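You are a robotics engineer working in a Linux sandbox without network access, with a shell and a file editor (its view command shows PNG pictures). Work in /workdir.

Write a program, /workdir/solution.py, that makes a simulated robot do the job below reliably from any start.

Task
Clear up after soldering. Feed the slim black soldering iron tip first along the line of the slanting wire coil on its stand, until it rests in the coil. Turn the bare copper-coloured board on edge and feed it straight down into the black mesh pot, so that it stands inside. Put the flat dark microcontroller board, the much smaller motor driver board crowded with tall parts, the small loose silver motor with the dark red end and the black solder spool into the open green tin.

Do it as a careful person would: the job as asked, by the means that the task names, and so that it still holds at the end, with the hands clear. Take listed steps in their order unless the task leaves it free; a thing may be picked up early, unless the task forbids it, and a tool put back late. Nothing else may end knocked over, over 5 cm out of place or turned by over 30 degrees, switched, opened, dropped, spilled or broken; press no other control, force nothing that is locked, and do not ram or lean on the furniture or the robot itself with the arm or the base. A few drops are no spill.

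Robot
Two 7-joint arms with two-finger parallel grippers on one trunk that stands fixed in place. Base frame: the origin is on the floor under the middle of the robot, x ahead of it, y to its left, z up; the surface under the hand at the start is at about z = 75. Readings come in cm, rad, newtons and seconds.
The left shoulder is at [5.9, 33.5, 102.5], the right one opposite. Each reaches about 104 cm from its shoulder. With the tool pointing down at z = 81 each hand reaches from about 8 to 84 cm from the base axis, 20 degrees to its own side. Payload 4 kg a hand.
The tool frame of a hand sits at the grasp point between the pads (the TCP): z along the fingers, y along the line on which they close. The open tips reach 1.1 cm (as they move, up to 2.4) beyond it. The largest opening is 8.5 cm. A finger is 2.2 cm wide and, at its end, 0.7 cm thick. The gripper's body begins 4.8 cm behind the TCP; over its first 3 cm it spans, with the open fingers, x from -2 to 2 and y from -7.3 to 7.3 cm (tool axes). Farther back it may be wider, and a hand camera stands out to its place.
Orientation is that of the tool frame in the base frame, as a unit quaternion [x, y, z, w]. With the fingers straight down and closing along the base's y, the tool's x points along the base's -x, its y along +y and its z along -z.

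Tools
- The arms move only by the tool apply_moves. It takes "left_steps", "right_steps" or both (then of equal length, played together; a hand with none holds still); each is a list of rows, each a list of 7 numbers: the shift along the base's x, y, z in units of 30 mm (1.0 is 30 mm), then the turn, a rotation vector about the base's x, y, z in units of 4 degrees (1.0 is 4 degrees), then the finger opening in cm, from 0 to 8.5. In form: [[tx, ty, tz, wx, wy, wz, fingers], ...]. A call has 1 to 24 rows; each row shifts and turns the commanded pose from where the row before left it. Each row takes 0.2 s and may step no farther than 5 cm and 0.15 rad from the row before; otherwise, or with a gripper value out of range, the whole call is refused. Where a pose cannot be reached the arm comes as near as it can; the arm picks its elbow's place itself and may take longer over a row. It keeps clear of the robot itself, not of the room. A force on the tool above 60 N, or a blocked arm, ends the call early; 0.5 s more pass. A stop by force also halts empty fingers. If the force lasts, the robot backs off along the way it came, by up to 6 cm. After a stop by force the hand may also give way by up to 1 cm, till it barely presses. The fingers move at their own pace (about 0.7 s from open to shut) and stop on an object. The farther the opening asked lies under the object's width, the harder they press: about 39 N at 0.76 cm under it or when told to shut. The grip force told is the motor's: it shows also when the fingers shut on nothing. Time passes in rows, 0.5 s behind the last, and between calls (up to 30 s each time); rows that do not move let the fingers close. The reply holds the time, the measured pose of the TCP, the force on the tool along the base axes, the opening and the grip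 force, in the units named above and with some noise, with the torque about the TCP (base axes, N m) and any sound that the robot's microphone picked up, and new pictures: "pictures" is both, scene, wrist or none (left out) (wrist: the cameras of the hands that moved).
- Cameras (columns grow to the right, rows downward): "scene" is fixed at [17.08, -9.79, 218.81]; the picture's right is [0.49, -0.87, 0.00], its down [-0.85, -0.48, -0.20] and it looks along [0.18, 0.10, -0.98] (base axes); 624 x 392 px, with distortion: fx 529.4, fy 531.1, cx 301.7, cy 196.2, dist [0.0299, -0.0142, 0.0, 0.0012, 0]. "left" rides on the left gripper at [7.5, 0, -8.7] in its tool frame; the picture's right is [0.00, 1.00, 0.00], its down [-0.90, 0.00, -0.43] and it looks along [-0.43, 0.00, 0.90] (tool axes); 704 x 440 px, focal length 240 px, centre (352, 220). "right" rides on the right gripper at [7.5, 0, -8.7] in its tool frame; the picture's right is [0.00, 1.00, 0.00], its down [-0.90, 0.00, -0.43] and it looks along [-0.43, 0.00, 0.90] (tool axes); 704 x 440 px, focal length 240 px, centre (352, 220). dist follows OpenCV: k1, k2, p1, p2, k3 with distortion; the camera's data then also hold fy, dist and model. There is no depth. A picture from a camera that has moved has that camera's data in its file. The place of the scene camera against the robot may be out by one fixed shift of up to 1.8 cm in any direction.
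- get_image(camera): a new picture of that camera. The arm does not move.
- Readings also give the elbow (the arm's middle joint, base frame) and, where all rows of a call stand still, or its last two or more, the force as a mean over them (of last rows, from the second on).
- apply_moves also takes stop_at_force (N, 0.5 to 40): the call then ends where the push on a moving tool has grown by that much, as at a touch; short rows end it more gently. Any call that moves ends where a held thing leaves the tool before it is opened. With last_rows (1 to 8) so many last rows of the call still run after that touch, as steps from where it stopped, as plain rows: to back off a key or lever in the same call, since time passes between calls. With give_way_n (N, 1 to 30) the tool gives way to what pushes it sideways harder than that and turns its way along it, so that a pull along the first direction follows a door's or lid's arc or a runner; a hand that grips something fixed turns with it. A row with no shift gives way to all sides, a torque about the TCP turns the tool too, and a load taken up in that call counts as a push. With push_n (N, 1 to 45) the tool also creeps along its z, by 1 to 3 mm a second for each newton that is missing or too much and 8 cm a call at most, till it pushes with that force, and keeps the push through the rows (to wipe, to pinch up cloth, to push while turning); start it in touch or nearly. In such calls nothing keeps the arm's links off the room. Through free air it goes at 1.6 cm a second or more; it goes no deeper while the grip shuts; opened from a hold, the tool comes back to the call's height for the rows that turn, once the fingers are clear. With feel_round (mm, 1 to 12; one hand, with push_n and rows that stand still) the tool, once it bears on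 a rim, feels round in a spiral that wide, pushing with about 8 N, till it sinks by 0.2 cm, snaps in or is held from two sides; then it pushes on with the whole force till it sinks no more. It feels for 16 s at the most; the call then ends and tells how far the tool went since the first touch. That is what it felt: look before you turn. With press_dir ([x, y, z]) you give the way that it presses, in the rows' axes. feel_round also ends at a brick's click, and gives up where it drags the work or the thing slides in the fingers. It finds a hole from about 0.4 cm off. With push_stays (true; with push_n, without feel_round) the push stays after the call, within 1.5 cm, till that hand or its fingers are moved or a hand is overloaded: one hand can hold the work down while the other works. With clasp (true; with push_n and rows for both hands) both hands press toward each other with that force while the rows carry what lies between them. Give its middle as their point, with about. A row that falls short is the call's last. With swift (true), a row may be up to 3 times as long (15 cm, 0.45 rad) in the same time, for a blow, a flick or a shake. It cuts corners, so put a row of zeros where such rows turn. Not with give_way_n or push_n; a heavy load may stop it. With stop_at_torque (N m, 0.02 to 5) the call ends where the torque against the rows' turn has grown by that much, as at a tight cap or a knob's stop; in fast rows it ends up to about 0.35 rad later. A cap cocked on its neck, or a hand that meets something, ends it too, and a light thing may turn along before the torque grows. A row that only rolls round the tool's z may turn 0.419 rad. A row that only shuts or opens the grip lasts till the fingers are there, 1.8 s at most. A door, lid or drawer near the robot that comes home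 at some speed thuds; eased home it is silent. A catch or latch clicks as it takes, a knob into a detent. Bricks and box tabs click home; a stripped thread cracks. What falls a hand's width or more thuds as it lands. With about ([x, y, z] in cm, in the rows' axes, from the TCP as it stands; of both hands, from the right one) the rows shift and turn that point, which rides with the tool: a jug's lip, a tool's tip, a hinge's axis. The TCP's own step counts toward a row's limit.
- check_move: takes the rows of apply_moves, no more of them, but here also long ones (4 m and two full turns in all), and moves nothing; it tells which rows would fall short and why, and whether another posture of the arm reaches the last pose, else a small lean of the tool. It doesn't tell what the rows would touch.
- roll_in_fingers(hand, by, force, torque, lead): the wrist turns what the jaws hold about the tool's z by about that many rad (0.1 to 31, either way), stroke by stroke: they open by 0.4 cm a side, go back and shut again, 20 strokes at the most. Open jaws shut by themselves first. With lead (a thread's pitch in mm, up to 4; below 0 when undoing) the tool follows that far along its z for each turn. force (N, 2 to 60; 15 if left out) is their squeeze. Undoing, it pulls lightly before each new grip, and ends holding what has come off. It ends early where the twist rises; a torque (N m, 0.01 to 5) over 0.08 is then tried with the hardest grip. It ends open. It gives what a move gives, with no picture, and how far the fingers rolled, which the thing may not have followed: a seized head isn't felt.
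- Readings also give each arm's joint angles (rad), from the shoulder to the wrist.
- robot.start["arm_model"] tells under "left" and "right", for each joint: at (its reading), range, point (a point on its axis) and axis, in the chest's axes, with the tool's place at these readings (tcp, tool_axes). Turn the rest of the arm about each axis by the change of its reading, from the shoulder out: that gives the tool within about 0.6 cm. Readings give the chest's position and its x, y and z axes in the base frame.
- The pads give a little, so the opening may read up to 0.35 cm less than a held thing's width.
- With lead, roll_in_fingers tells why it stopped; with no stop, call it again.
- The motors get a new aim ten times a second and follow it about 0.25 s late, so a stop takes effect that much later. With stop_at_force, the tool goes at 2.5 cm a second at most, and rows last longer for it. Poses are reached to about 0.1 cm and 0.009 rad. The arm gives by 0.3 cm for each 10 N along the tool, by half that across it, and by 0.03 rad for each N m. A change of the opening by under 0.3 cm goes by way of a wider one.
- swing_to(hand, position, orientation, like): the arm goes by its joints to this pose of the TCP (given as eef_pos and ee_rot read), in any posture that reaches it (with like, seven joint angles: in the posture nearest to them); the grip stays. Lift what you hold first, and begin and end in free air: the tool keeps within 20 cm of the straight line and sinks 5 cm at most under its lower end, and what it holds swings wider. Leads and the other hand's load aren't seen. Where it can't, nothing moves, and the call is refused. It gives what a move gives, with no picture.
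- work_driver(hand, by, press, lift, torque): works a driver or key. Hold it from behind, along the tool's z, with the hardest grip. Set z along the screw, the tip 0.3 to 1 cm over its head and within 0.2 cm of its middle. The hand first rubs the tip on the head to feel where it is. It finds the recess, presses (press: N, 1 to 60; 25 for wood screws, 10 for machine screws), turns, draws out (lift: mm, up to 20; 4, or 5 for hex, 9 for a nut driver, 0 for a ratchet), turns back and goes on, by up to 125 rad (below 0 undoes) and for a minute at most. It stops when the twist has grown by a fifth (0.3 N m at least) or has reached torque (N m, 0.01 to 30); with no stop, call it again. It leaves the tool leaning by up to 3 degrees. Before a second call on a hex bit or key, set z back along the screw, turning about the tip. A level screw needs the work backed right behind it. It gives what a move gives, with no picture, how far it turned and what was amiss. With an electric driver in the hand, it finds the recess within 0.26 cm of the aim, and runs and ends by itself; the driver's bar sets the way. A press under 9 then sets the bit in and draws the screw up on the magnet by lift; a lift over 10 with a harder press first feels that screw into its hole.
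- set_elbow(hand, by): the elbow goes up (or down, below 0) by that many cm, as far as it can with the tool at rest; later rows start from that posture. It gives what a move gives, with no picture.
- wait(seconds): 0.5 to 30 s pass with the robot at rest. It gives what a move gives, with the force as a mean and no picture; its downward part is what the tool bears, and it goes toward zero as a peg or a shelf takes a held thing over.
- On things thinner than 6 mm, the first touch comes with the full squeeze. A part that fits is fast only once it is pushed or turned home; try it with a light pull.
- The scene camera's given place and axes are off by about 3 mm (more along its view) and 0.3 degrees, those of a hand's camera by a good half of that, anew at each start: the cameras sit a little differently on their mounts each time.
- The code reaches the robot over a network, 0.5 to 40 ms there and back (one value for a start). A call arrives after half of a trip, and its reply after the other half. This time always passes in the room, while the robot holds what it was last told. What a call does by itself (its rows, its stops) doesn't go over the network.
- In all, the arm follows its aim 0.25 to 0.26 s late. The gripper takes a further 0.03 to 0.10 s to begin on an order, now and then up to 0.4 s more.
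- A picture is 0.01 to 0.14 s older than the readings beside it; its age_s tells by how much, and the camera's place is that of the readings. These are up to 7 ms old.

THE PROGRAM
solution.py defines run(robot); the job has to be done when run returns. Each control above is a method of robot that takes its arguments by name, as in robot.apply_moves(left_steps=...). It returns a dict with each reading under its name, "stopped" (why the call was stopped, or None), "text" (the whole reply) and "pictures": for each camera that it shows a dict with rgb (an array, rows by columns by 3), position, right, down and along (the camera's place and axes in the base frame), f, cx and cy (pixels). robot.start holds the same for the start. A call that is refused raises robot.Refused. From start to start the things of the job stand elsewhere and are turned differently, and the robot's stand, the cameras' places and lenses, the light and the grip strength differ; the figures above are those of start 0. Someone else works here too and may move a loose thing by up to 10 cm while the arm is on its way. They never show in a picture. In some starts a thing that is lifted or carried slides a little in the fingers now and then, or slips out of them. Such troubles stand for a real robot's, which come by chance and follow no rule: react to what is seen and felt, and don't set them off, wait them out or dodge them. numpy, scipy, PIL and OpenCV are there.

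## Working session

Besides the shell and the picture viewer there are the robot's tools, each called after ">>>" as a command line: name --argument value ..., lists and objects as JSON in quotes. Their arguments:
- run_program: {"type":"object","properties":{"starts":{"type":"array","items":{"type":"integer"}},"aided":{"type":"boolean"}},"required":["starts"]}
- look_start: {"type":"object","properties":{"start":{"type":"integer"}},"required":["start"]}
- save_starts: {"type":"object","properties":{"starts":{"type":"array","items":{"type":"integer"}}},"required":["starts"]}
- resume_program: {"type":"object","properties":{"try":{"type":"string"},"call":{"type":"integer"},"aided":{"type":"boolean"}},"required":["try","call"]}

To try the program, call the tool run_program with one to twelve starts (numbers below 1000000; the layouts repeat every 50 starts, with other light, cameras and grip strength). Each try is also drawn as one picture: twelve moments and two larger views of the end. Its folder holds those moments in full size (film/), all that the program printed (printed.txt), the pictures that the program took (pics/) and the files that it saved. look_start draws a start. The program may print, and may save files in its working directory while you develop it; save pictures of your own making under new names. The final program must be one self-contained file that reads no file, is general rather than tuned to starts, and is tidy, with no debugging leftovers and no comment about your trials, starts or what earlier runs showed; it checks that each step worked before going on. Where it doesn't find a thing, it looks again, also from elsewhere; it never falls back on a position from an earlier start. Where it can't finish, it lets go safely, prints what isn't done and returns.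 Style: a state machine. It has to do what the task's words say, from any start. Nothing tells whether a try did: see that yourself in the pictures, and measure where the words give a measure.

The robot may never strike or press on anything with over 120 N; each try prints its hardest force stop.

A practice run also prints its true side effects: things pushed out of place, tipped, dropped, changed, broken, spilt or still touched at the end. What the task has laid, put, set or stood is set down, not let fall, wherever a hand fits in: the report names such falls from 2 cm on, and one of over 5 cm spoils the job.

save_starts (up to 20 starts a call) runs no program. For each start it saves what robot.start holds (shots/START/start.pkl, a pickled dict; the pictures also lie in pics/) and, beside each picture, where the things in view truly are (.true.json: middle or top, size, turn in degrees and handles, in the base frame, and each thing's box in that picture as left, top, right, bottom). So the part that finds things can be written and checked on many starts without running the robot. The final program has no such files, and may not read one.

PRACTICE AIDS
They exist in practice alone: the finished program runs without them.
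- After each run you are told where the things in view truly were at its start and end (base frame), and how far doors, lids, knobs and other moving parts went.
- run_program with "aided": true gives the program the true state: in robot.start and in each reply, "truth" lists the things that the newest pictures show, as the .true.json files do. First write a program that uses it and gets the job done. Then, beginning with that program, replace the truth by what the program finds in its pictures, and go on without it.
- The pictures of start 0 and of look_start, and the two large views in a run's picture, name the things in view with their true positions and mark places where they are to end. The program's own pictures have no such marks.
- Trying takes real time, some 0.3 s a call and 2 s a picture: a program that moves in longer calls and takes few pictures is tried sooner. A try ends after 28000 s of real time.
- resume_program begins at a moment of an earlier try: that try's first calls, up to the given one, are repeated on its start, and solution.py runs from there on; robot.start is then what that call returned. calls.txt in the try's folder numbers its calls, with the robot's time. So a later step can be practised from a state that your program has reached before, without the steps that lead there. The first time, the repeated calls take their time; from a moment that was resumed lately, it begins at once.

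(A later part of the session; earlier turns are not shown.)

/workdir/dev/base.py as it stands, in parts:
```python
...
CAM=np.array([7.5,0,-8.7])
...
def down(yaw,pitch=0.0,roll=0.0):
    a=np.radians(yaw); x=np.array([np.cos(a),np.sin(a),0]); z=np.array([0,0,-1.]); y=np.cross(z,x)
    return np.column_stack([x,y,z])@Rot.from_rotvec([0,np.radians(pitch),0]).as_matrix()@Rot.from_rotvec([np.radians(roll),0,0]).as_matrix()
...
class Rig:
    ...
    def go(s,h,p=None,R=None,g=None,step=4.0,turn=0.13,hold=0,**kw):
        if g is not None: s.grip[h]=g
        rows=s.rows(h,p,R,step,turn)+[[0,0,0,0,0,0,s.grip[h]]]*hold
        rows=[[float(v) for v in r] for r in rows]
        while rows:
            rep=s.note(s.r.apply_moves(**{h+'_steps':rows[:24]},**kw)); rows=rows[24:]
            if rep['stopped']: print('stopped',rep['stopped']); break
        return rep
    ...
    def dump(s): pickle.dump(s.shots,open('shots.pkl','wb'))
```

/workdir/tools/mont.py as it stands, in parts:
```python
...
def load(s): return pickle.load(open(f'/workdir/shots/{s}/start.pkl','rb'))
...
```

```bash
cd /workdir && cat tools/geo.py tools/ba.py tools/mont.py tools/sv.py tools/lay.py && cat runs/012_start15/printed.txt | tail -40 && cat runs/012_start15/calls.txt | tail -30
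```

```text
import numpy as np,cv2,pickle
from tools.mont import mont,save
def proj(pic,P):
    d=np.asarray(P,float)-pic['position']
    z=d@pic['along']
    return np.stack([pic['cx']+pic['f']*(d@pic['right'])/z,pic['cy']+pic['f']*(d@pic['down'])/z],-1)
def plane(pic,o,u,v,w,h,s):
    """resample on plane: o centre, u right, v down; w,h in cm; s px/cm"""
    a=(np.arange(int(w*s))-w*s/2+.5)/s; b=(np.arange(int(h*s))-h*s/2+.5)/s
    P=np.array(o)+a[None,:,None]*np.array(u)+b[:,None,None]*np.array(v)
    q=(proj(pic,P)-0.5).astype(np.float32)
    return cv2.remap(pic['rgb'],q[...,0],q[...,1],cv2.INTER_CUBIC)
def grid(im,s,step=1):
    im=im.copy(); h,w=im.shape[:2]
    for k in range(-40,41):
        for j in range(-40,41):
            x=int(w/2+k*s*step); y=int(h/2+j*s*step)
            if 0<=x<w and 0<=y<h: cv2.circle(im,(x,y),2 if k==0 or j==0 else 1,(0,255,0),-1)
    return im
def gam(im,g=0.6): return (255*(im/255.)**g).astype(np.uint8)
from tools.geo import *
from scipy.optimize import least_squares
from scipy.spatial.transform import Rotation as Rot
import itertools
def axes(p): 
    A=np.column_stack([p['right'],p['down'],p['along']]); u,_,v=np.linalg.svd(A); return u@v
def fixed(p,d):
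    A=axes(p); q=dict(p); q['position']=p['position']+A@d[:3]; B=A@Rot.from_rotvec(d[3:6]).as_matrix()
    q['right'],q['down'],q['along']=B.T; return q
def rays(p,uv):
    d=((uv[:,0]-p['cx'])/p['f'])[:,None]*p['right']+((uv[:,1]-p['cy'])/p['f'])[:,None]*p['down']+p['along']; return d/np.linalg.norm(d,axis=1)[:,None]
def hit(p,uv,z):
    d=rays(p,uv); return p['position']+d*((z-p['position'][2])/d[:,2])[:,None]
def calib(pics,c,W=40,s=16,verbose=True):
    O=[]
    for p in pics:
        a=(np.arange(W*s)-W*s/2+.5)/s
        P=np.array([c[0],c[1],75.])+a[None,:,None]*np.array([0,1,0])+a[:,None,None]*np.array([1,0,0])
        q=proj(p,P); ok=(q[...,0]>3)&(q[...,0]<700)&(q[...,1]>3)&(q[...,1]<240)&((P-p['position'])@p['along']>0)&(np.linalg.norm(P-p['position'],axis=-1)<32)
        g=np.log(plane(p,[c[0],c[1],75],[0,1,0],[1,0,0],W,W,s).astype(np.float32).mean(2)+8)
        g=cv2.GaussianBlur(g,(0,0),1.5)-cv2.GaussianBlur(g,(0,0),8)
        O.append((g,ok))
    M=[]
    for i,j in itertools.combinations(range(len(pics)),2):
        ok=O[i][1]&O[j][1]
        for y in range(40,W*s-40,24):
            for x in range(40,W*s-40,24):
                if not ok[y-36:y+36,x-36:x+36].all(): continue
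                t=O[i][0][y-24:y+24,x-24:x+24]
                if t.std()>0.06: continue
                r=cv2.matchTemplate(O[j][0][y-36:y+36,x-36:x+36],t,cv2.TM_CCOEFF_NORMED); _,m,_,(a,b)=cv2.minMaxLoc(r)
                if m<0.7 or a in(0,24) or b in(0,24): continue
                da=(r[b,a-1]-r[b,a+1])/2/(r[b,a-1]+r[b,a+1]-2*m); db=(r[b-1,a]-r[b+1,a])/2/(r[b-1,a]+r[b+1,a]-2*m)
                P=np.array([c[0]+(y-W*s/2)/s,c[1]+(x-W*s/2)/s,75]); Q=P+[(b+db-12)/s,(a+da-12)/s,0]
                M.append((i,j,proj(pics[i],P),proj(pics[j],Q)))
    def res(d):
        F=[fixed(p,d) for p in pics]
        return np.concatenate([(hit(F[i],u[None],75)-hit(F[j],v[None],75))[0,:2] for i,j,u,v in M]+[d[:3]/0.15*0.03,d[3:]/0.003*0.03])
    r=least_squares(res,np.zeros(6),loss='soft_l1',f_scale=0.03)
    if verbose: print(len(M),'d',r.x[:3].round(3),np.degrees(r.x[3:]).round(2),'med',np.median(abs(res(np.zeros(6)))),np.median(abs(r.fun)))
    return r.x
import sys,pickle,cv2,numpy as np
def load(s): return pickle.load(open(f'/workdir/shots/{s}/start.pkl','rb'))
def mont(ims,cols):
    h=max(i.shape[0] for i in ims); w=max(i.shape[1] for i in ims)
    rows=(len(ims)+cols-1)//cols
    M=np.zeros((rows*h,cols*w,3),np.uint8)
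    for k,i in enumerate(ims):
        if i.ndim==2: i=np.dstack([i]*3)
        M[k//cols*h:k//cols*h+i.shape[0],k%cols*w:k%cols*w+i.shape[1]]=i
    return M
def save(n,rgb): cv2.imwrite(n,np.ascontiguousarray(rgb[...,::-1]))
if __name__=='__main__':
    ims=[]
    for s in sys.argv[2:]:
        d=load(int(s))
        for c in ['scene','right','left']:
            im=d['pictures'][c]['rgb'].copy(); cv2.putText(im,f'{s} {c}',(5,15),0,0.5,(255,255,0)); ims.append(im)
    save(sys.argv[1],mont(ims,3))
import sys,pickle,cv2,numpy as np
sys.path.insert(0,'/workdir')
from tools.mont import *
sh=pickle.load(open(sys.argv[1]+'/shots.pkl','rb'))
idx=[int(a) for a in sys.argv[4:]] or range(len(sh))
ims=[]
for i in idx:
    im=sh[i]['pic']['rgb'].copy(); cv2.putText(im,f"{i} {sh[i]['tag']}",(5,15),0,0.5,(255,255,0)); ims.append(im)
save(sys.argv[2],mont(ims,int(sys.argv[3])))
import json,glob,pickle,sys
names=['cordless soldering iron','iron stand','iron stand coil','copper perfboard','pen pot','microcontroller board','battery tin','motor driver board','small brushed motor','solder spool']
T={}
for s in range(50):
    d={}
    for f in glob.glob(f'shots/{s}/pics/*.true.json'):
        for t in json.load(open(f))['things']:
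            k=t['name']+('_top' if 'top' in t else '')
            d[k]=t
    if d:T[s]=d
allk=sorted({k for d in T.values() for k in d})
print(allk)
for k in allk:
    if k.replace('_top','') in names:
        print(k)
        for s,d in T.items():
            t=d.get(k)
            if t: print('  ',s,t.get('centre',t.get('top')),t['size'],t['yaw'],t.get('tilt'),t.get('foot_top_z'))
            else: print('  ',s,None)
stopped stopped in row 4 (left hand): the force on the tool changed by as much as was asked; the commanded pose now lies on the row's line, as far along as the tool got
shut 13.3 [51.42, -11.74, 77.38] F [-0.8, 0.6, 4.8] M [0.07, 0.05, -0.03] w 4.97 22.5 q [0.848, 0.955, 0.389, 1.382, -0.864, 0.827, -1.583]
H 19.6 [50.03, -8.72, 87.89] F [0.2, 0.1, -0.1] M [-0.01, 0.0, 0.0] w 4.97 22.9 q [0.323, 0.836, 0.002, 1.798, -1.571, 0.97, -0.593]
{'name': 'copper perfboard', 'centre': [50.0, -9.9, 85.9], 'size': [5.0, 6.6, 0.2], 'yaw': 0.0, 'tilt': 41, 'foot_top_z': [83.7, 88.1]}
 24.1 [49.97, -19.75, 94.1] F [-0.2, -0.6, -0.4] M [0.01, 0.04, -0.02] w 2.0 0.1 q [-0.089, 0.602, 0.211, 1.801, -0.997, 1.295, 0.852]
 29.4 [50.04, -13.5, 89.07] F [0.3, -0.4, 0.0] M [0.01, 0.0, 0.02] w 2.0 0.0 q [-0.005, 0.684, 0.138, 1.873, -1.129, 1.124, 0.929]
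shut 30.9 [50.04, -13.51, 89.05] F [1.1, 0.1, 1.1] M [-0.03, 0.03, -0.04] w 0.18 17.2 q [-0.003, 0.684, 0.138, 1.873, -1.127, 1.124, 0.927]
 30.9 [50.02, -8.72, 87.9] F [-0.2, 0.1, -0.2] M [0.01, -0.04, 0.06] w 4.97 22.8 q [0.325, 0.834, 0.002, 1.799, -1.571, 0.969, -0.593]
 32.2 [50.03, -13.5, 89.04] F [-0.6, 0.6, 0.3] M [0.0, 0.03, -0.01] w 0.18 17.3 q [-0.005, 0.686, 0.138, 1.873, -1.129, 1.124, 0.929]
{'name': 'copper perfboard', 'centre': [50.0, -9.8, 85.9], 'size': [5.0, 6.6, 0.2], 'yaw': 0.0, 'tilt': 40, 'foot_top_z': [83.7, 88.2]}
stopped stopped in row 10 (right hand): the held thing left the tool; the commanded pose is now the measured one
{'name': 'copper perfboard', 'centre': [51.3, -22.6, 75.1], 'size': [5.0, 6.6, 0.2], 'yaw': 14.0, 'tilt': 0, 'foot_top_z': [75.0, 75.2]}
 44.5 [57.01, -30.25, 84.98] F [-0.1, -0.7, 0.4] M [0.01, -0.04, 0.03] w 0.0 18.9 q [0.314, 0.698, 0.435, 1.576, -0.346, 0.941, 0.234]
 49.2 [56.68, -30.05, 82.12] F [0.5, 0.9, 0.3] M [0.01, -0.02, -0.03] w 0.0 19.1 q [0.33, 0.744, 0.447, 1.609, -0.386, 0.88, 0.269]
{'name': 'copper perfboard', 'centre': [51.3, -22.6, 75.1], 'size': [5.0, 6.6, 0.2], 'yaw': 14.0, 'tilt': 0, 'foot_top_z': [75.0, 75.2]}
 50.5 [56.75, -30.02, 82.25] F [-0.4, 0.5, 3.4] M [0.04, 0.02, -0.01] w 0.18 0.1 q [0.33, 0.742, 0.447, 1.607, -0.386, 0.881, 0.269]
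{'name': 'copper perfboard', 'centre': [51.3, -22.6, 75.1], 'size': [5.0, 6.6, 0.2], 'yaw': 14.0, 'tilt': 0, 'foot_top_z': [75.0, 75.2]}
{'name': 'copper perfboard', 'centre': [51.3, -22.6, 75.1], 'size': [5.0, 6.6, 0.2], 'yaw': 14.0, 'tilt': 0, 'foot_top_z': [75.0, 75.2]} {'name': 'pen pot', 'centre': [56.8, -30.1, 79.9], 'size': [8.0, 8.0, 9.8], 'yaw': 19.0, 'tilt': 0, 'foot_top_z': [75.0, 84.8]}
8 15.0 s apply_moves
9 16.5 s apply_moves
10 18.7 s apply_moves
11 19.6 s apply_moves
12 19.6 s get_image
13 24.1 s apply_moves
14 25.0 s apply_moves
15 25.9 s apply_moves
16 25.9 s get_image
17 27.8 s apply_moves
18 28.5 s apply_moves
19 29.4 s apply_moves
20 29.4 s get_image
21 29.4 s get_image
22 30.9 s apply_moves
23 32.2 s apply_moves
24 33.7 s apply_moves
25 33.7 s get_image
26 36.0 s apply_moves
27 38.5 s apply_moves
28 40.9 s apply_moves
29 41.8 s apply_moves
30 41.8 s get_image
31 44.5 s apply_moves
32 44.5 s get_image
33 49.2 s apply_moves
34 50.5 s apply_moves
35 50.5 s get_image
36 54.5 s apply_moves
37 54.5 s get_image
```

View /workdir/start0/pics/000_scene.png

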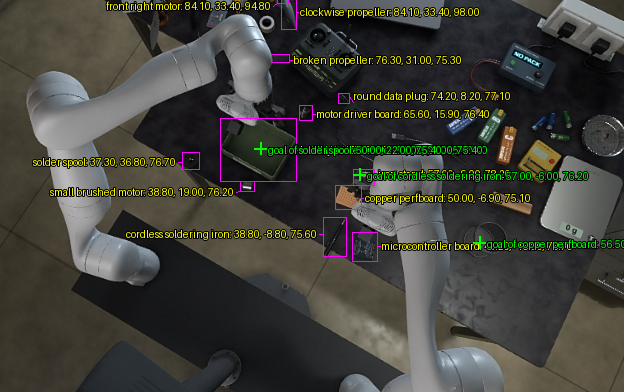

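```bash
cd /workdir && cat > tools/lay2.py <<'E'
import json,glob
def layout(s):
    d={}
    for f in glob.glob(f'/workdir/shots/{s}/pics/*.true.json'):
        for t in json.load(open(f))['things']:
            d[t['name']+('_top' if 'top' in t else '')]=t
    return d
if __name__=='__main__':
    N=[('iron','cordless soldering iron'),('stand','iron stand'),('perf','copper perfboard'),('pot','pen pot'),('tin','battery tin'),('mcu','microcontroller board'),('drv','motor driver board'),('mot','small brushed motor'),('spl','solder spool')]
    for s in range(40):
        d=layout(s); o=f'{s:2d} '
        for a,n in N:
            t=d.get(n)
            o+=f"{a}({t['centre'][0]:.0f},{t['centre'][1]:.0f},{t['yaw']:.0f}) " if t else f'{a}(-) '
        print(o)
    print(sorted({k for s in range(40) for k in layout(s)}))
    print(json.dumps(json.load(open(glob.glob('/workdir/shots/0/pics/*scene.true.json')[0])))[:6000])
E
python3 -m tools.lay2
```

```text
 0 iron(39,-9,-90) stand(57,-8,-90) perf(50,-7,-171) pot(-) tin(50,22,-90) mcu(40,-17,108) drv(66,16,176) mot(39,19,21) spl(37,37,97) 
 1 iron(49,-9,-90) stand(67,-8,-90) perf(56,-18,149) pot(56,-51,82) tin(65,14,86) mcu(48,21,171) drv(63,2,173) mot(55,35,-60) spl(48,29,39) 
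 2 iron(39,-9,-90) stand(57,-8,-90) perf(53,-24,-108) pot(39,-48,168) tin(47,22,130) mcu(46,-1,-123) drv(57,4,168) mot(40,49,-19) spl(54,52,-167) 
 3 iron(44,-4,-90) stand(62,-3,-90) perf(61,-16,-29) pot(-) tin(50,27,-22) mcu(51,11,-136) drv(69,20,-77) mot(44,53,104) spl(42,46,-88) 
 4 iron(39,-9,-90) stand(57,-8,-90) perf(49,-18,101) pot(48,-36,94) tin(50,20,89) mcu(39,0,88) drv(68,20,-64) mot(52,33,112) spl(48,45,-61) 
 5 iron(44,-9,-90) stand(62,-8,-90) perf(44,-37,-178) pot(52,-28,-87) tin(56,18,165) mcu(44,-3,57) drv(56,1,-29) mot(47,40,64) spl(54,37,-91) 
 6 iron(44,-4,-90) stand(62,-3,-90) perf(44,-22,108) pot(55,-32,54) tin(48,42,6) mcu(63,27,109) drv(43,2,-25) mot(45,30,-69) spl(47,56,34) 
 7 iron(49,-9,-90) stand(67,-8,-90) perf(55,-18,-83) pot(-) tin(56,20,161) mcu(74,13,167) drv(65,-2,-177) mot(66,45,68) spl(58,39,63) 
 8 iron(44,-9,-90) stand(62,-8,-90) perf(45,-33,11) pot(53,-42,-97) tin(55,22,-90) mcu(49,2,-108) drv(70,15,6) mot(45,14,-160) spl(54,35,-85) 
 9 iron(49,-9,-90) stand(67,-8,-90) perf(52,-38,-150) pot(61,-20,-141) tin(62,19,-14) mcu(50,4,102) drv(60,2,-93) mot(54,44,10) spl(77,25,17) 
10 iron(44,-9,-90) stand(62,-8,-90) perf(44,-21,170) pot(61,-21,33) tin(54,14,88) mcu(43,-4,-96) drv(43,21,-103) mot(51,52,58) spl(45,53,161) 
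11 iron(49,-9,-90) stand(67,-8,-90) perf(66,-30,-63) pot(-) tin(55,28,103) mcu(50,3,62) drv(62,-16,-61) mot(58,44,155) spl(77,24,70) 
12 iron(39,-14,-90) stand(57,-13,-90) perf(55,-30,21) pot(56,-47,176) tin(44,18,-138) mcu(38,2,156) drv(59,6,160) mot(51,48,162) spl(53,34,-154) 
13 iron(44,-9,-90) stand(62,-8,-90) perf(52,-21,153) pot(60,-36,-13) tin(55,22,-90) mcu(58,2,-138) drv(44,21,-164) mot(52,54,47) spl(45,48,-56) 
14 iron(49,-9,-90) stand(67,-8,-90) perf(63,-17,-32) pot(56,-28,-171) tin(57,22,-124) mcu(50,4,-100) drv(61,3,-139) mot(59,52,-107) spl(51,46,-42) 
15 iron(49,-4,-90) stand(67,-3,-90) perf(52,-11,-2) pot(57,-30,19) tin(52,33,4) mcu(49,2,-89) drv(69,15,-137) mot(57,56,130) spl(48,53,118) 
16 iron(39,-4,-90) stand(57,-3,-90) perf(40,-13,167) pot(47,-24,-124) tin(43,26,-44) mcu(46,9,-118) drv(57,8,-5) mot(57,24,-127) spl(55,45,68) 
17 iron(44,-4,-90) stand(62,-3,-90) perf(60,-14,135) pot(46,-33,-37) tin(51,25,-173) mcu(50,-10,17) drv(53,-2,109) mot(69,29,-77) spl(46,57,171) 
18 iron(49,-9,-90) stand(67,-8,-90) perf(67,-18,128) pot(61,-45,-112) tin(54,20,-43) mcu(56,-2,99) drv(69,9,114) mot(58,40,-88) spl(52,44,-75) 
19 iron(49,-14,-90) stand(67,-13,-90) perf(52,-40,-27) pot(51,-25,-92) tin(64,12,-77) mcu(48,2,-94) drv(60,-13,-43) mot(46,40,-159) spl(58,40,-30) 
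20 iron(49,-14,-90) stand(67,-13,-90) perf(65,-42,125) pot(62,-52,5) tin(57,15,-4) mcu(49,-5,-9) drv(60,-6,60) mot(66,32,79) spl(60,40,105) 
21 iron(49,-9,-90) stand(67,-8,-90) perf(49,-29,9) pot(66,-18,52) tin(56,21,56) mcu(54,-18,36) drv(55,-2,-116) mot(66,49,-7) spl(58,46,-112) 
22 iron(39,-9,-90) stand(57,-8,-90) perf(39,-27,-109) pot(58,-45,79) tin(50,11,-90) mcu(38,5,-27) drv(65,17,106) mot(51,46,-60) spl(50,53,81) 
23 iron(44,-9,-90) stand(62,-8,-90) perf(44,-17,63) pot(46,-42,-76) tin(52,24,-19) mcu(53,1,175) drv(55,-12,-67) mot(46,37,75) spl(50,47,-58) 
24 iron(44,-4,-90) stand(62,-3,-90) perf(62,-15,48) pot(46,-19,10) tin(62,22,-9) mcu(44,15,77) drv(49,22,-62) mot(43,57,-88) spl(43,48,164) 
25 iron(39,-14,-90) stand(57,-13,-90) perf(41,-34,-55) pot(51,-48,-144) tin(46,18,-120) mcu(38,-3,-64) drv(52,-12,-93) mot(40,47,-68) spl(47,34,58) 
26 iron(49,-9,-90) stand(67,-8,-90) perf(48,-18,149) pot(-) tin(56,21,29) mcu(53,-1,77) drv(74,14,-80) mot(49,53,-70) spl(49,35,175) 
27 iron(44,-9,-90) stand(62,-8,-90) perf(57,-20,-106) pot(54,-34,71) tin(53,19,2) mcu(52,2,-175) drv(74,18,-83) mot(70,23,-93) spl(45,37,73) 
28 iron(44,-9,-90) stand(62,-8,-90) perf(43,-18,137) pot(53,-31,-42) tin(48,23,98) mcu(50,8,98) drv(63,19,16) mot(66,25,74) spl(48,45,-28) 
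29 iron(49,-9,-90) stand(67,-8,-90) perf(57,-20,127) pot(-) tin(55,28,49) mcu(55,11,-176) drv(65,-1,-91) mot(53,53,-125) spl(74,24,160) 
30 iron(44,-4,-90) stand(62,-3,-90) perf(51,2,170) pot(52,-15,155) tin(46,22,-6) mcu(48,10,-90) drv(66,6,-89) mot(46,35,136) spl(56,57,-132) 
31 iron(44,-4,-90) stand(-) perf(44,-37,-157) pot(-) tin(46,26,180) mcu(47,5,115) drv(58,8,88) mot(52,55,-141) spl(56,49,-156) 
32 iron(39,-4,-90) stand(57,-3,-90) perf(39,-36,-93) pot(52,-31,79) tin(45,34,140) mcu(51,-12,133) drv(44,8,27) mot(38,20,-71) spl(52,52,-98) 
33 iron(44,-14,-90) stand(62,-13,-90) perf(51,-38,167) pot(-) tin(64,14,-9) mcu(53,-6,12) drv(56,3,-147) mot(42,17,164) spl(48,23,37) 
34 iron(44,-14,-90) stand(62,-13,-90) perf(47,-42,-49) pot(61,-46,-30) tin(47,21,171) mcu(52,-1,-58) drv(65,-22,-93) mot(56,37,-129) spl(60,45,38) 
35 iron(44,-9,-90) stand(62,-8,-90) perf(47,-16,-13) pot(46,-47,-172) tin(49,17,-135) mcu(69,17,12) drv(62,-2,-20) mot(61,47,76) spl(49,37,-45) 
36 iron(49,-4,-90) stand(67,-3,-90) perf(52,-39,-7) pot(-) tin(57,27,9) mcu(54,8,90) drv(65,13,177) mot(52,43,-163) spl(55,58,-161) 
37 iron(49,-14,-90) stand(67,-13,-90) perf(50,-31,-24) pot(64,-23,-121) tin(56,15,-68) mcu(54,-7,137) drv(69,9,120) mot(65,49,-83) spl(47,43,158) 
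38 iron(49,-9,-90) stand(67,-8,-90) perf(52,-24,54) pot(51,-43,-58) tin(52,21,169) mcu(60,2,103) drv(62,-7,-101) mot(49,43,138) spl(77,21,47) 
39 iron(49,-9,-90) stand(67,-8,-90) perf(53,-27,-156) pot(68,-50,-2) tin(60,22,-90) mcu(49,3,-67) drv(48,14,128) mot(59,39,49) spl(57,47,150) 
['anticlockwise propeller', 'battery tin', 'battery tin_top', 'bench brush', 'broken propeller', 'clockwise propeller', 'copper perfboard', 'cordless soldering iron', 'data cable', 'earphone splitter', 'front left motor', 'front right motor', 'iron power switch', 'iron stand', 'iron stand coil_top', 'microcontroller board', 'motor driver board', 'pen pot', 'pen pot_top', 'pitch stick', 'round data plug', 'small brushed motor', 'solder spool', 'transmitter power switch', 'usb plug']
{"time_s": 0.0, "things": [{"name": "cordless soldering iron", "centre": [38.8, -8.8, 75.6], "size": [1.2, 1.2, 12.4], "yaw": -90.0, "tilt": 90, "foot_top_z": [74.8, 76.4], "box": [323, 217, 346, 256]}, {"name": "iron stand coil", "top": [57.0, -6.0, 76.2], "size": [1.3, 1.3], "yaw": -90.0}, {"name": "copper perfboard", "centre": [50.0, -6.9, 75.1], "size": [5.0, 6.6, 0.2], "yaw": -171.0, "tilt": 0, "foot_top_z": [75.0, 75.2], "box": [335, 185, 361, 209]}, {"name": "pen pot", "top": [56.5, -43.3, 75.4], "size": [5.5, 5.5], "yaw": 31.0}, {"name": "microcontroller board", "centre": [40.2, -16.8, 75.7], "size": [5.6, 6.9, 1.4], "yaw": 108.0, "tilt": 0, "foot_top_z": [75.0, 76.4], "box": [352, 232, 377, 261]}, {"name": "battery tin", "top": [50.0, 22.0, 75.4], "size": [16.4, 12.4], "yaw": -90.0}, {"name": "motor driver board", "centre": [65.6, 15.9, 76.4], "size": [4.4, 2.4, 2.7], "yaw": 176.0, "tilt": 0, "foot_top_z": [75.0, 77.7], "box": [299, 105, 312, 120]}, {"name": "small brushed motor", "centre": [38.8, 19.0,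 76.2], "size": [2.4, 2.7, 2.4], "yaw": 21.0, "tilt": 0, "foot_top_z": [75.0, 77.4], "box": [240, 181, 254, 191]}, {"name": "solder spool", "centre": [37.3, 36.8, 76.7], "size": [4.4, 4.4, 3.4], "yaw": 97.0, "tilt": 0, "foot_top_z": [75.0, 78.4], "box": [182, 152, 199, 169]}, {"name": "battery tin", "centre": [50.0, 22.0, 77.5], "size": [17.0, 13.0, 5.0], "yaw": -90.0, "tilt": 0, "foot_top_z": [75.0, 80.0], "box": [220, 118, 296, 181]}, {"name": "iron stand", "centre": [57.0, -8.0, 78.2], "size": [6.2, 3.0, 6.4], "yaw": -90.0, "tilt": 0, "foot_top_z": [75.0, 81.4], "box": [353, 169, 374, 185]}, {"name": "clockwise propeller", "centre": [84.1, 33.4, 98.0], "size": [16.8, 15.7, 2.6], "yaw": -90.0, "tilt": 0, "foot_top_z": [96.6, 99.3], "box": [281, -6, 296, 29]}, {"name": "front right motor", "centre": [84.1, 33.4, 94.8], "moves": "turns", "axis": [0.0, 0.0, 1.0], "pivot": [84.1, 33.4, 94.6], "now": -0.0, "shut_open": [0.0, 360.0], "box": [277, -6, 288, 3]}, {"name": "round data plug", "centre": [74.2, 8.2, 77.1], "size": [1.2, 1.2, 3.1], "yaw": -14.0, "tilt": 90, "foot_top_z": [76.5, 77.7], "box": [338, 93, 349, 103]}, {"name": "pitch stick", "centre": [82.8, 12.5, 82.2], "handles": [[82.8, 12.5, 82.5]], "moves": "turns", "axis": [0.24, 0.97, 0.0], "pivot": [82.8, 12.5, 79.7], "now": 0.0, "shut_open": [0.0, 24.0]}, {"name": "broken propeller", "centre": [76.3, 31.0, 75.3], "size": [8.3, 2.6, 0.5], "yaw": 121.0, "tilt": 3, "foot_top_z": [74.9, 75.6], "box": [271, 54, 289, 62]}]}
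```

```bash
cd /workdir && ls runs/012_start15 runs/012_start15/film runs/012_start15/pics | head -60; python3 tools/sv.py runs/012_start15 v/a.png 3
```

```text
runs/012_start15:
calls.txt
film
film.png
pics
printed.txt
shots.pkl
solution.py

runs/012_start15/film:
00_0s.png
01_7s.png
02_13s.png
03_19s.png
04_24s.png
05_29s.png
06_29s.png
07_36s.png
08_42s.png
09_49s.png
10_54s.png
11_54s.png

runs/012_start15/pics:
000_left.json
000_left.png
000_right.json
000_right.png
000_scene.json
000_scene.png
015_left.json
015_left.png
020_right.json
020_right.png
025_right.json
025_right.png
026_left.json
026_left.png
030_left.json
030_left.png
037_right.json
037_right.png
039_right.json
039_right.png
043_right.json
043_right.png
046_right.json
046_right.png
```

View /workdir/v/a.png

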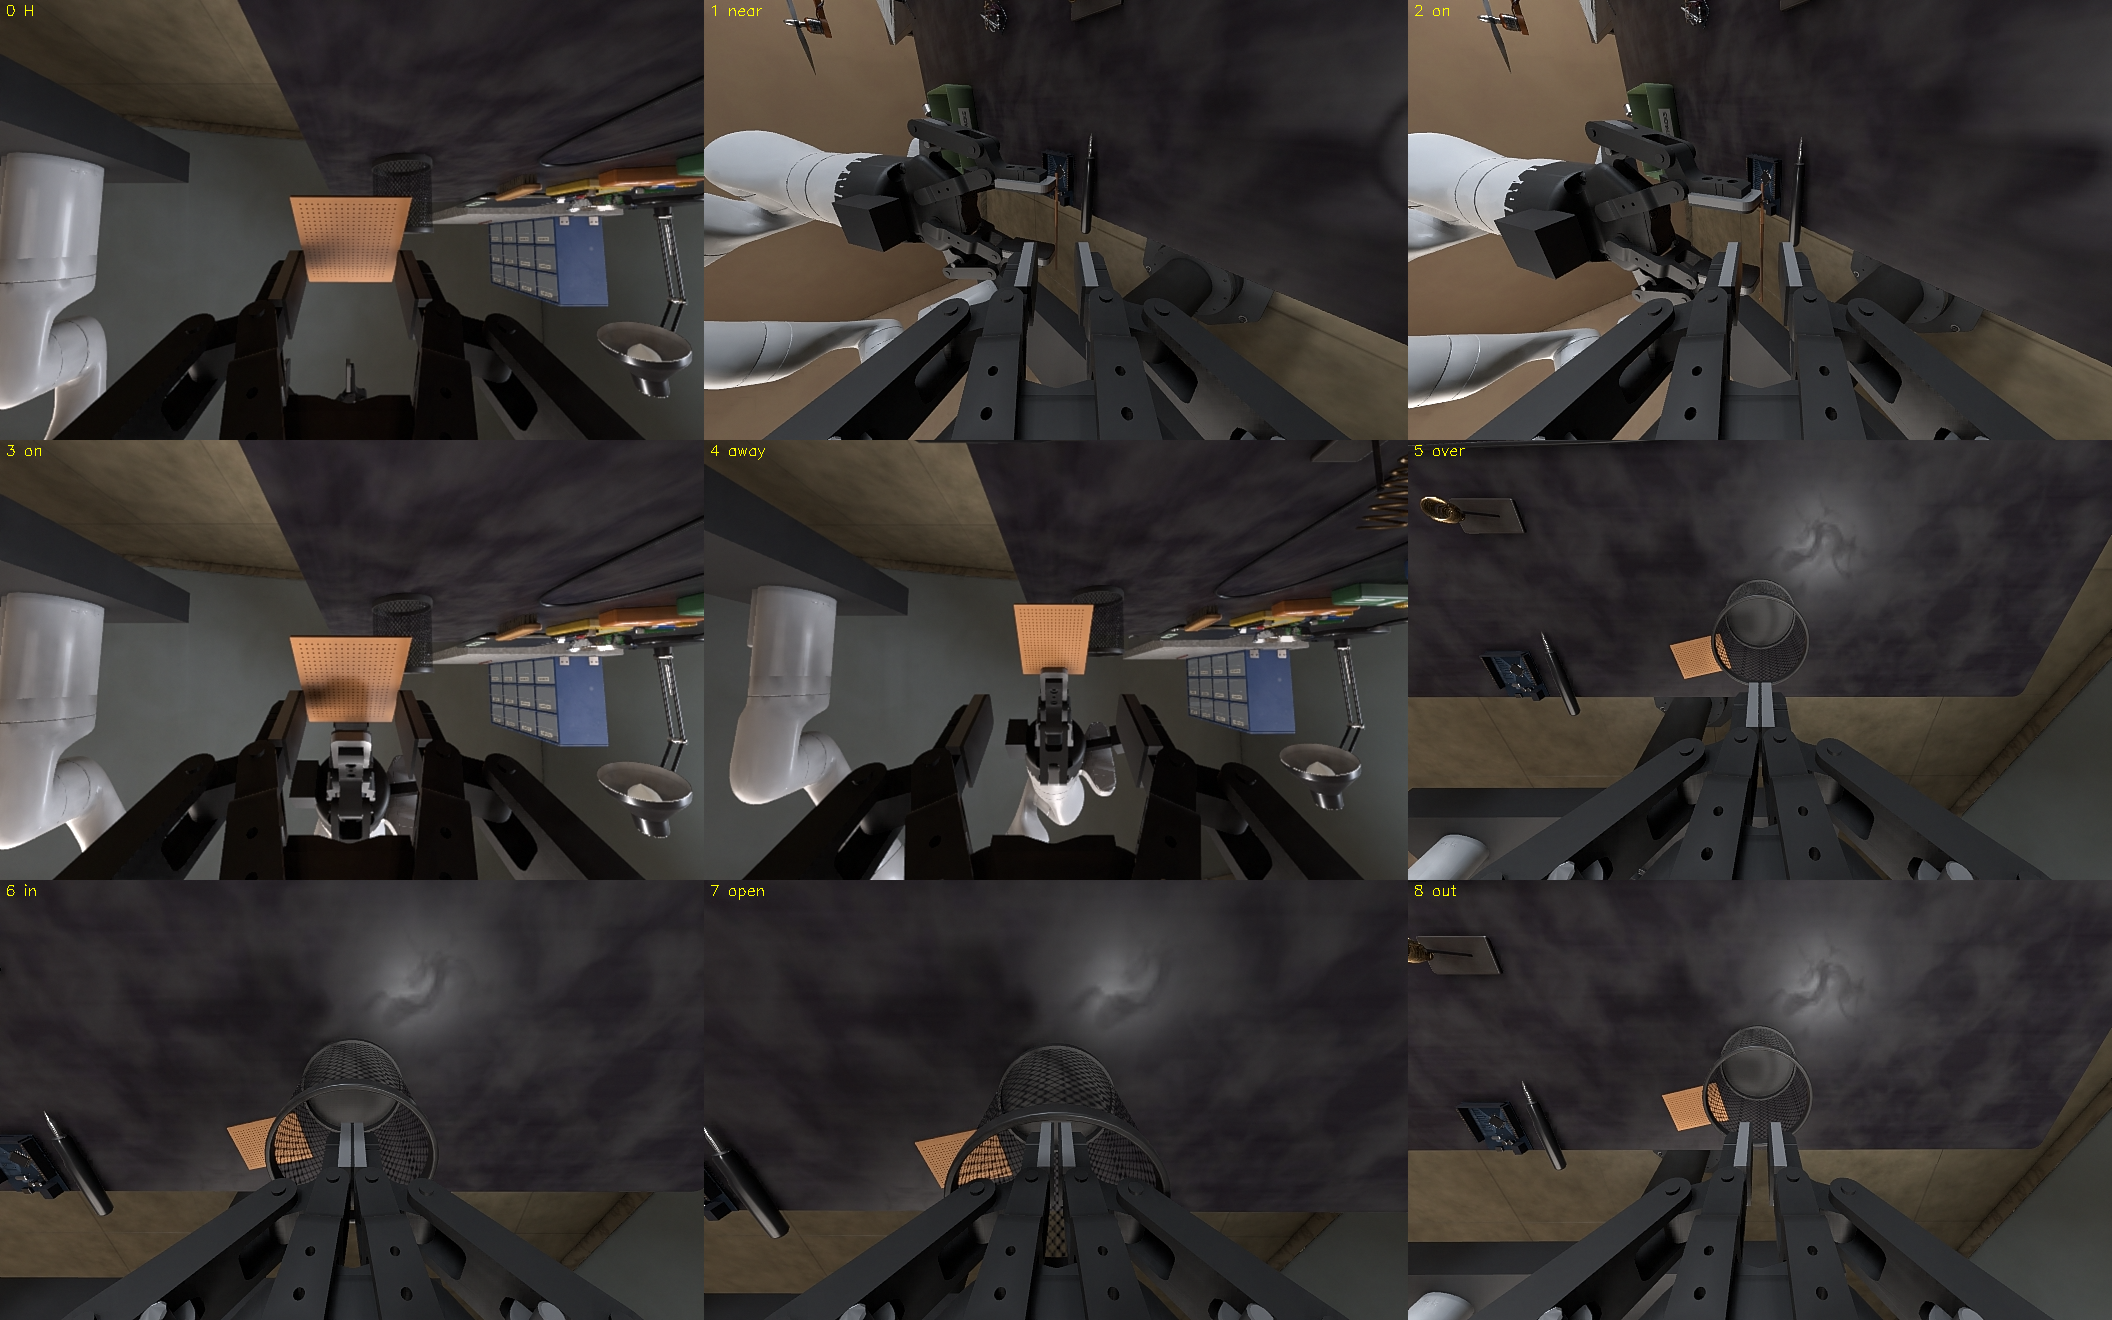

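View /workdir/runs/012_start15/film.png

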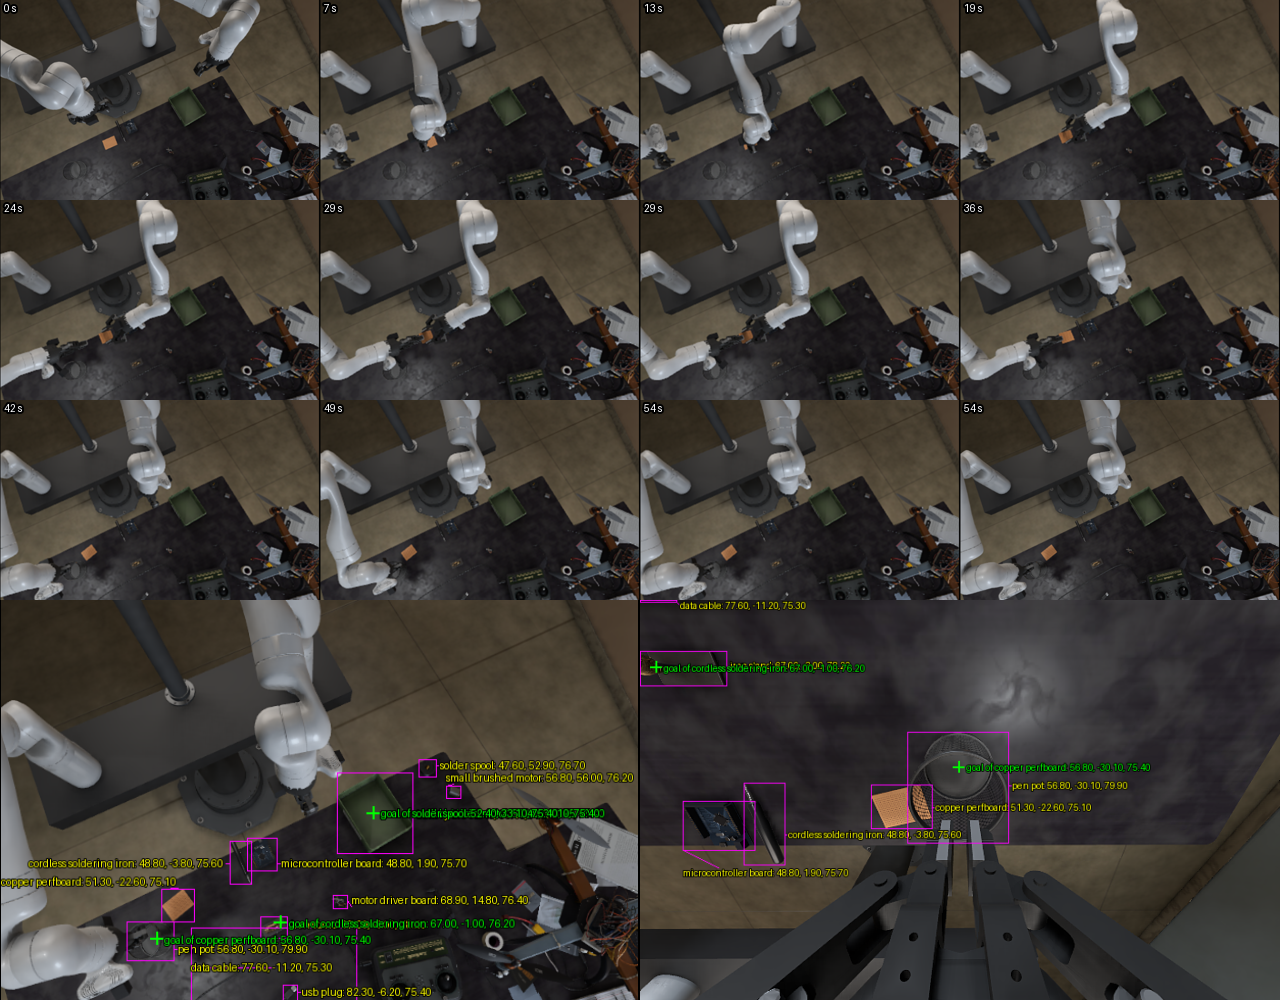

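```bash
cd /workdir && df -h . | tail -1 && du -sh runs shots && cat > dev/ex7.py <<'E'
def run(robot):
    g=Rig(robot); T=g.truth
    log=[]
    def shot(h,tag):
        g.shot(h,tag); s=g.shots.pop(); s['pic']={k:v for k,v in s['pic'].items() if k!='rgb'}; log.append(s)
    R=down(0,14)
    for h,sg in(('left',1),('right',-1)):
        g.go(h,[45,40*sg,108],R,g=0.3)
    for h,sg in(('left',1),('right',-1)):
        ys=[4,12,20,28,36,44,52]
        for x,yy in((47,ys[::-1]),(60,ys)):
            for y in yy:
                g.go(h,np.array([x,y*sg,116])-R@CAM,R,hold=1); shot(h,'survey')
        g.go(h,[38,45*sg,106],R)
    for n in ['cordless soldering iron','iron stand','copper perfboard','pen pot','battery tin','microcontroller board','motor driver board','small brushed motor','solder spool']:
        c=np.array(T[n]['centre']); h='left' if c[1]>-15 else 'right'; sg=1 if h=='left' else -1
        if c[1]>38: views=[(45,25),(45,35)]
        else: views=[(-50,0),(50,0)]
        for k,(az,pitch) in enumerate(views):
            R=down(az,pitch); p=np.array([c[0],c[1],76])-R[:,2]*(14 if n not in('pen pot','battery tin') else 18)
            if k==0: g.go(h,[min(p[0],48) if c[1]>38 else p[0],min(p[1],40),103],R,g=6)
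            g.go(h,p,R,hold=1); shot(h,n)
        g.go(h,[min(p[0],48) if c[1]>38 else p[0],min(p[1],40),103],R)
        if n in('copper perfboard','pen pot','iron stand','cordless soldering iron') or h=='right': g.go(h,[38,45*sg,106],down(0))
    pickle.dump(log,open('log.pkl','wb'))
E
cat dev/base.py dev/ex7.py > solution.py
```

```text
/dev/vda        252G  1.7G   80G   3% /
180M	runs
142M	shots
```

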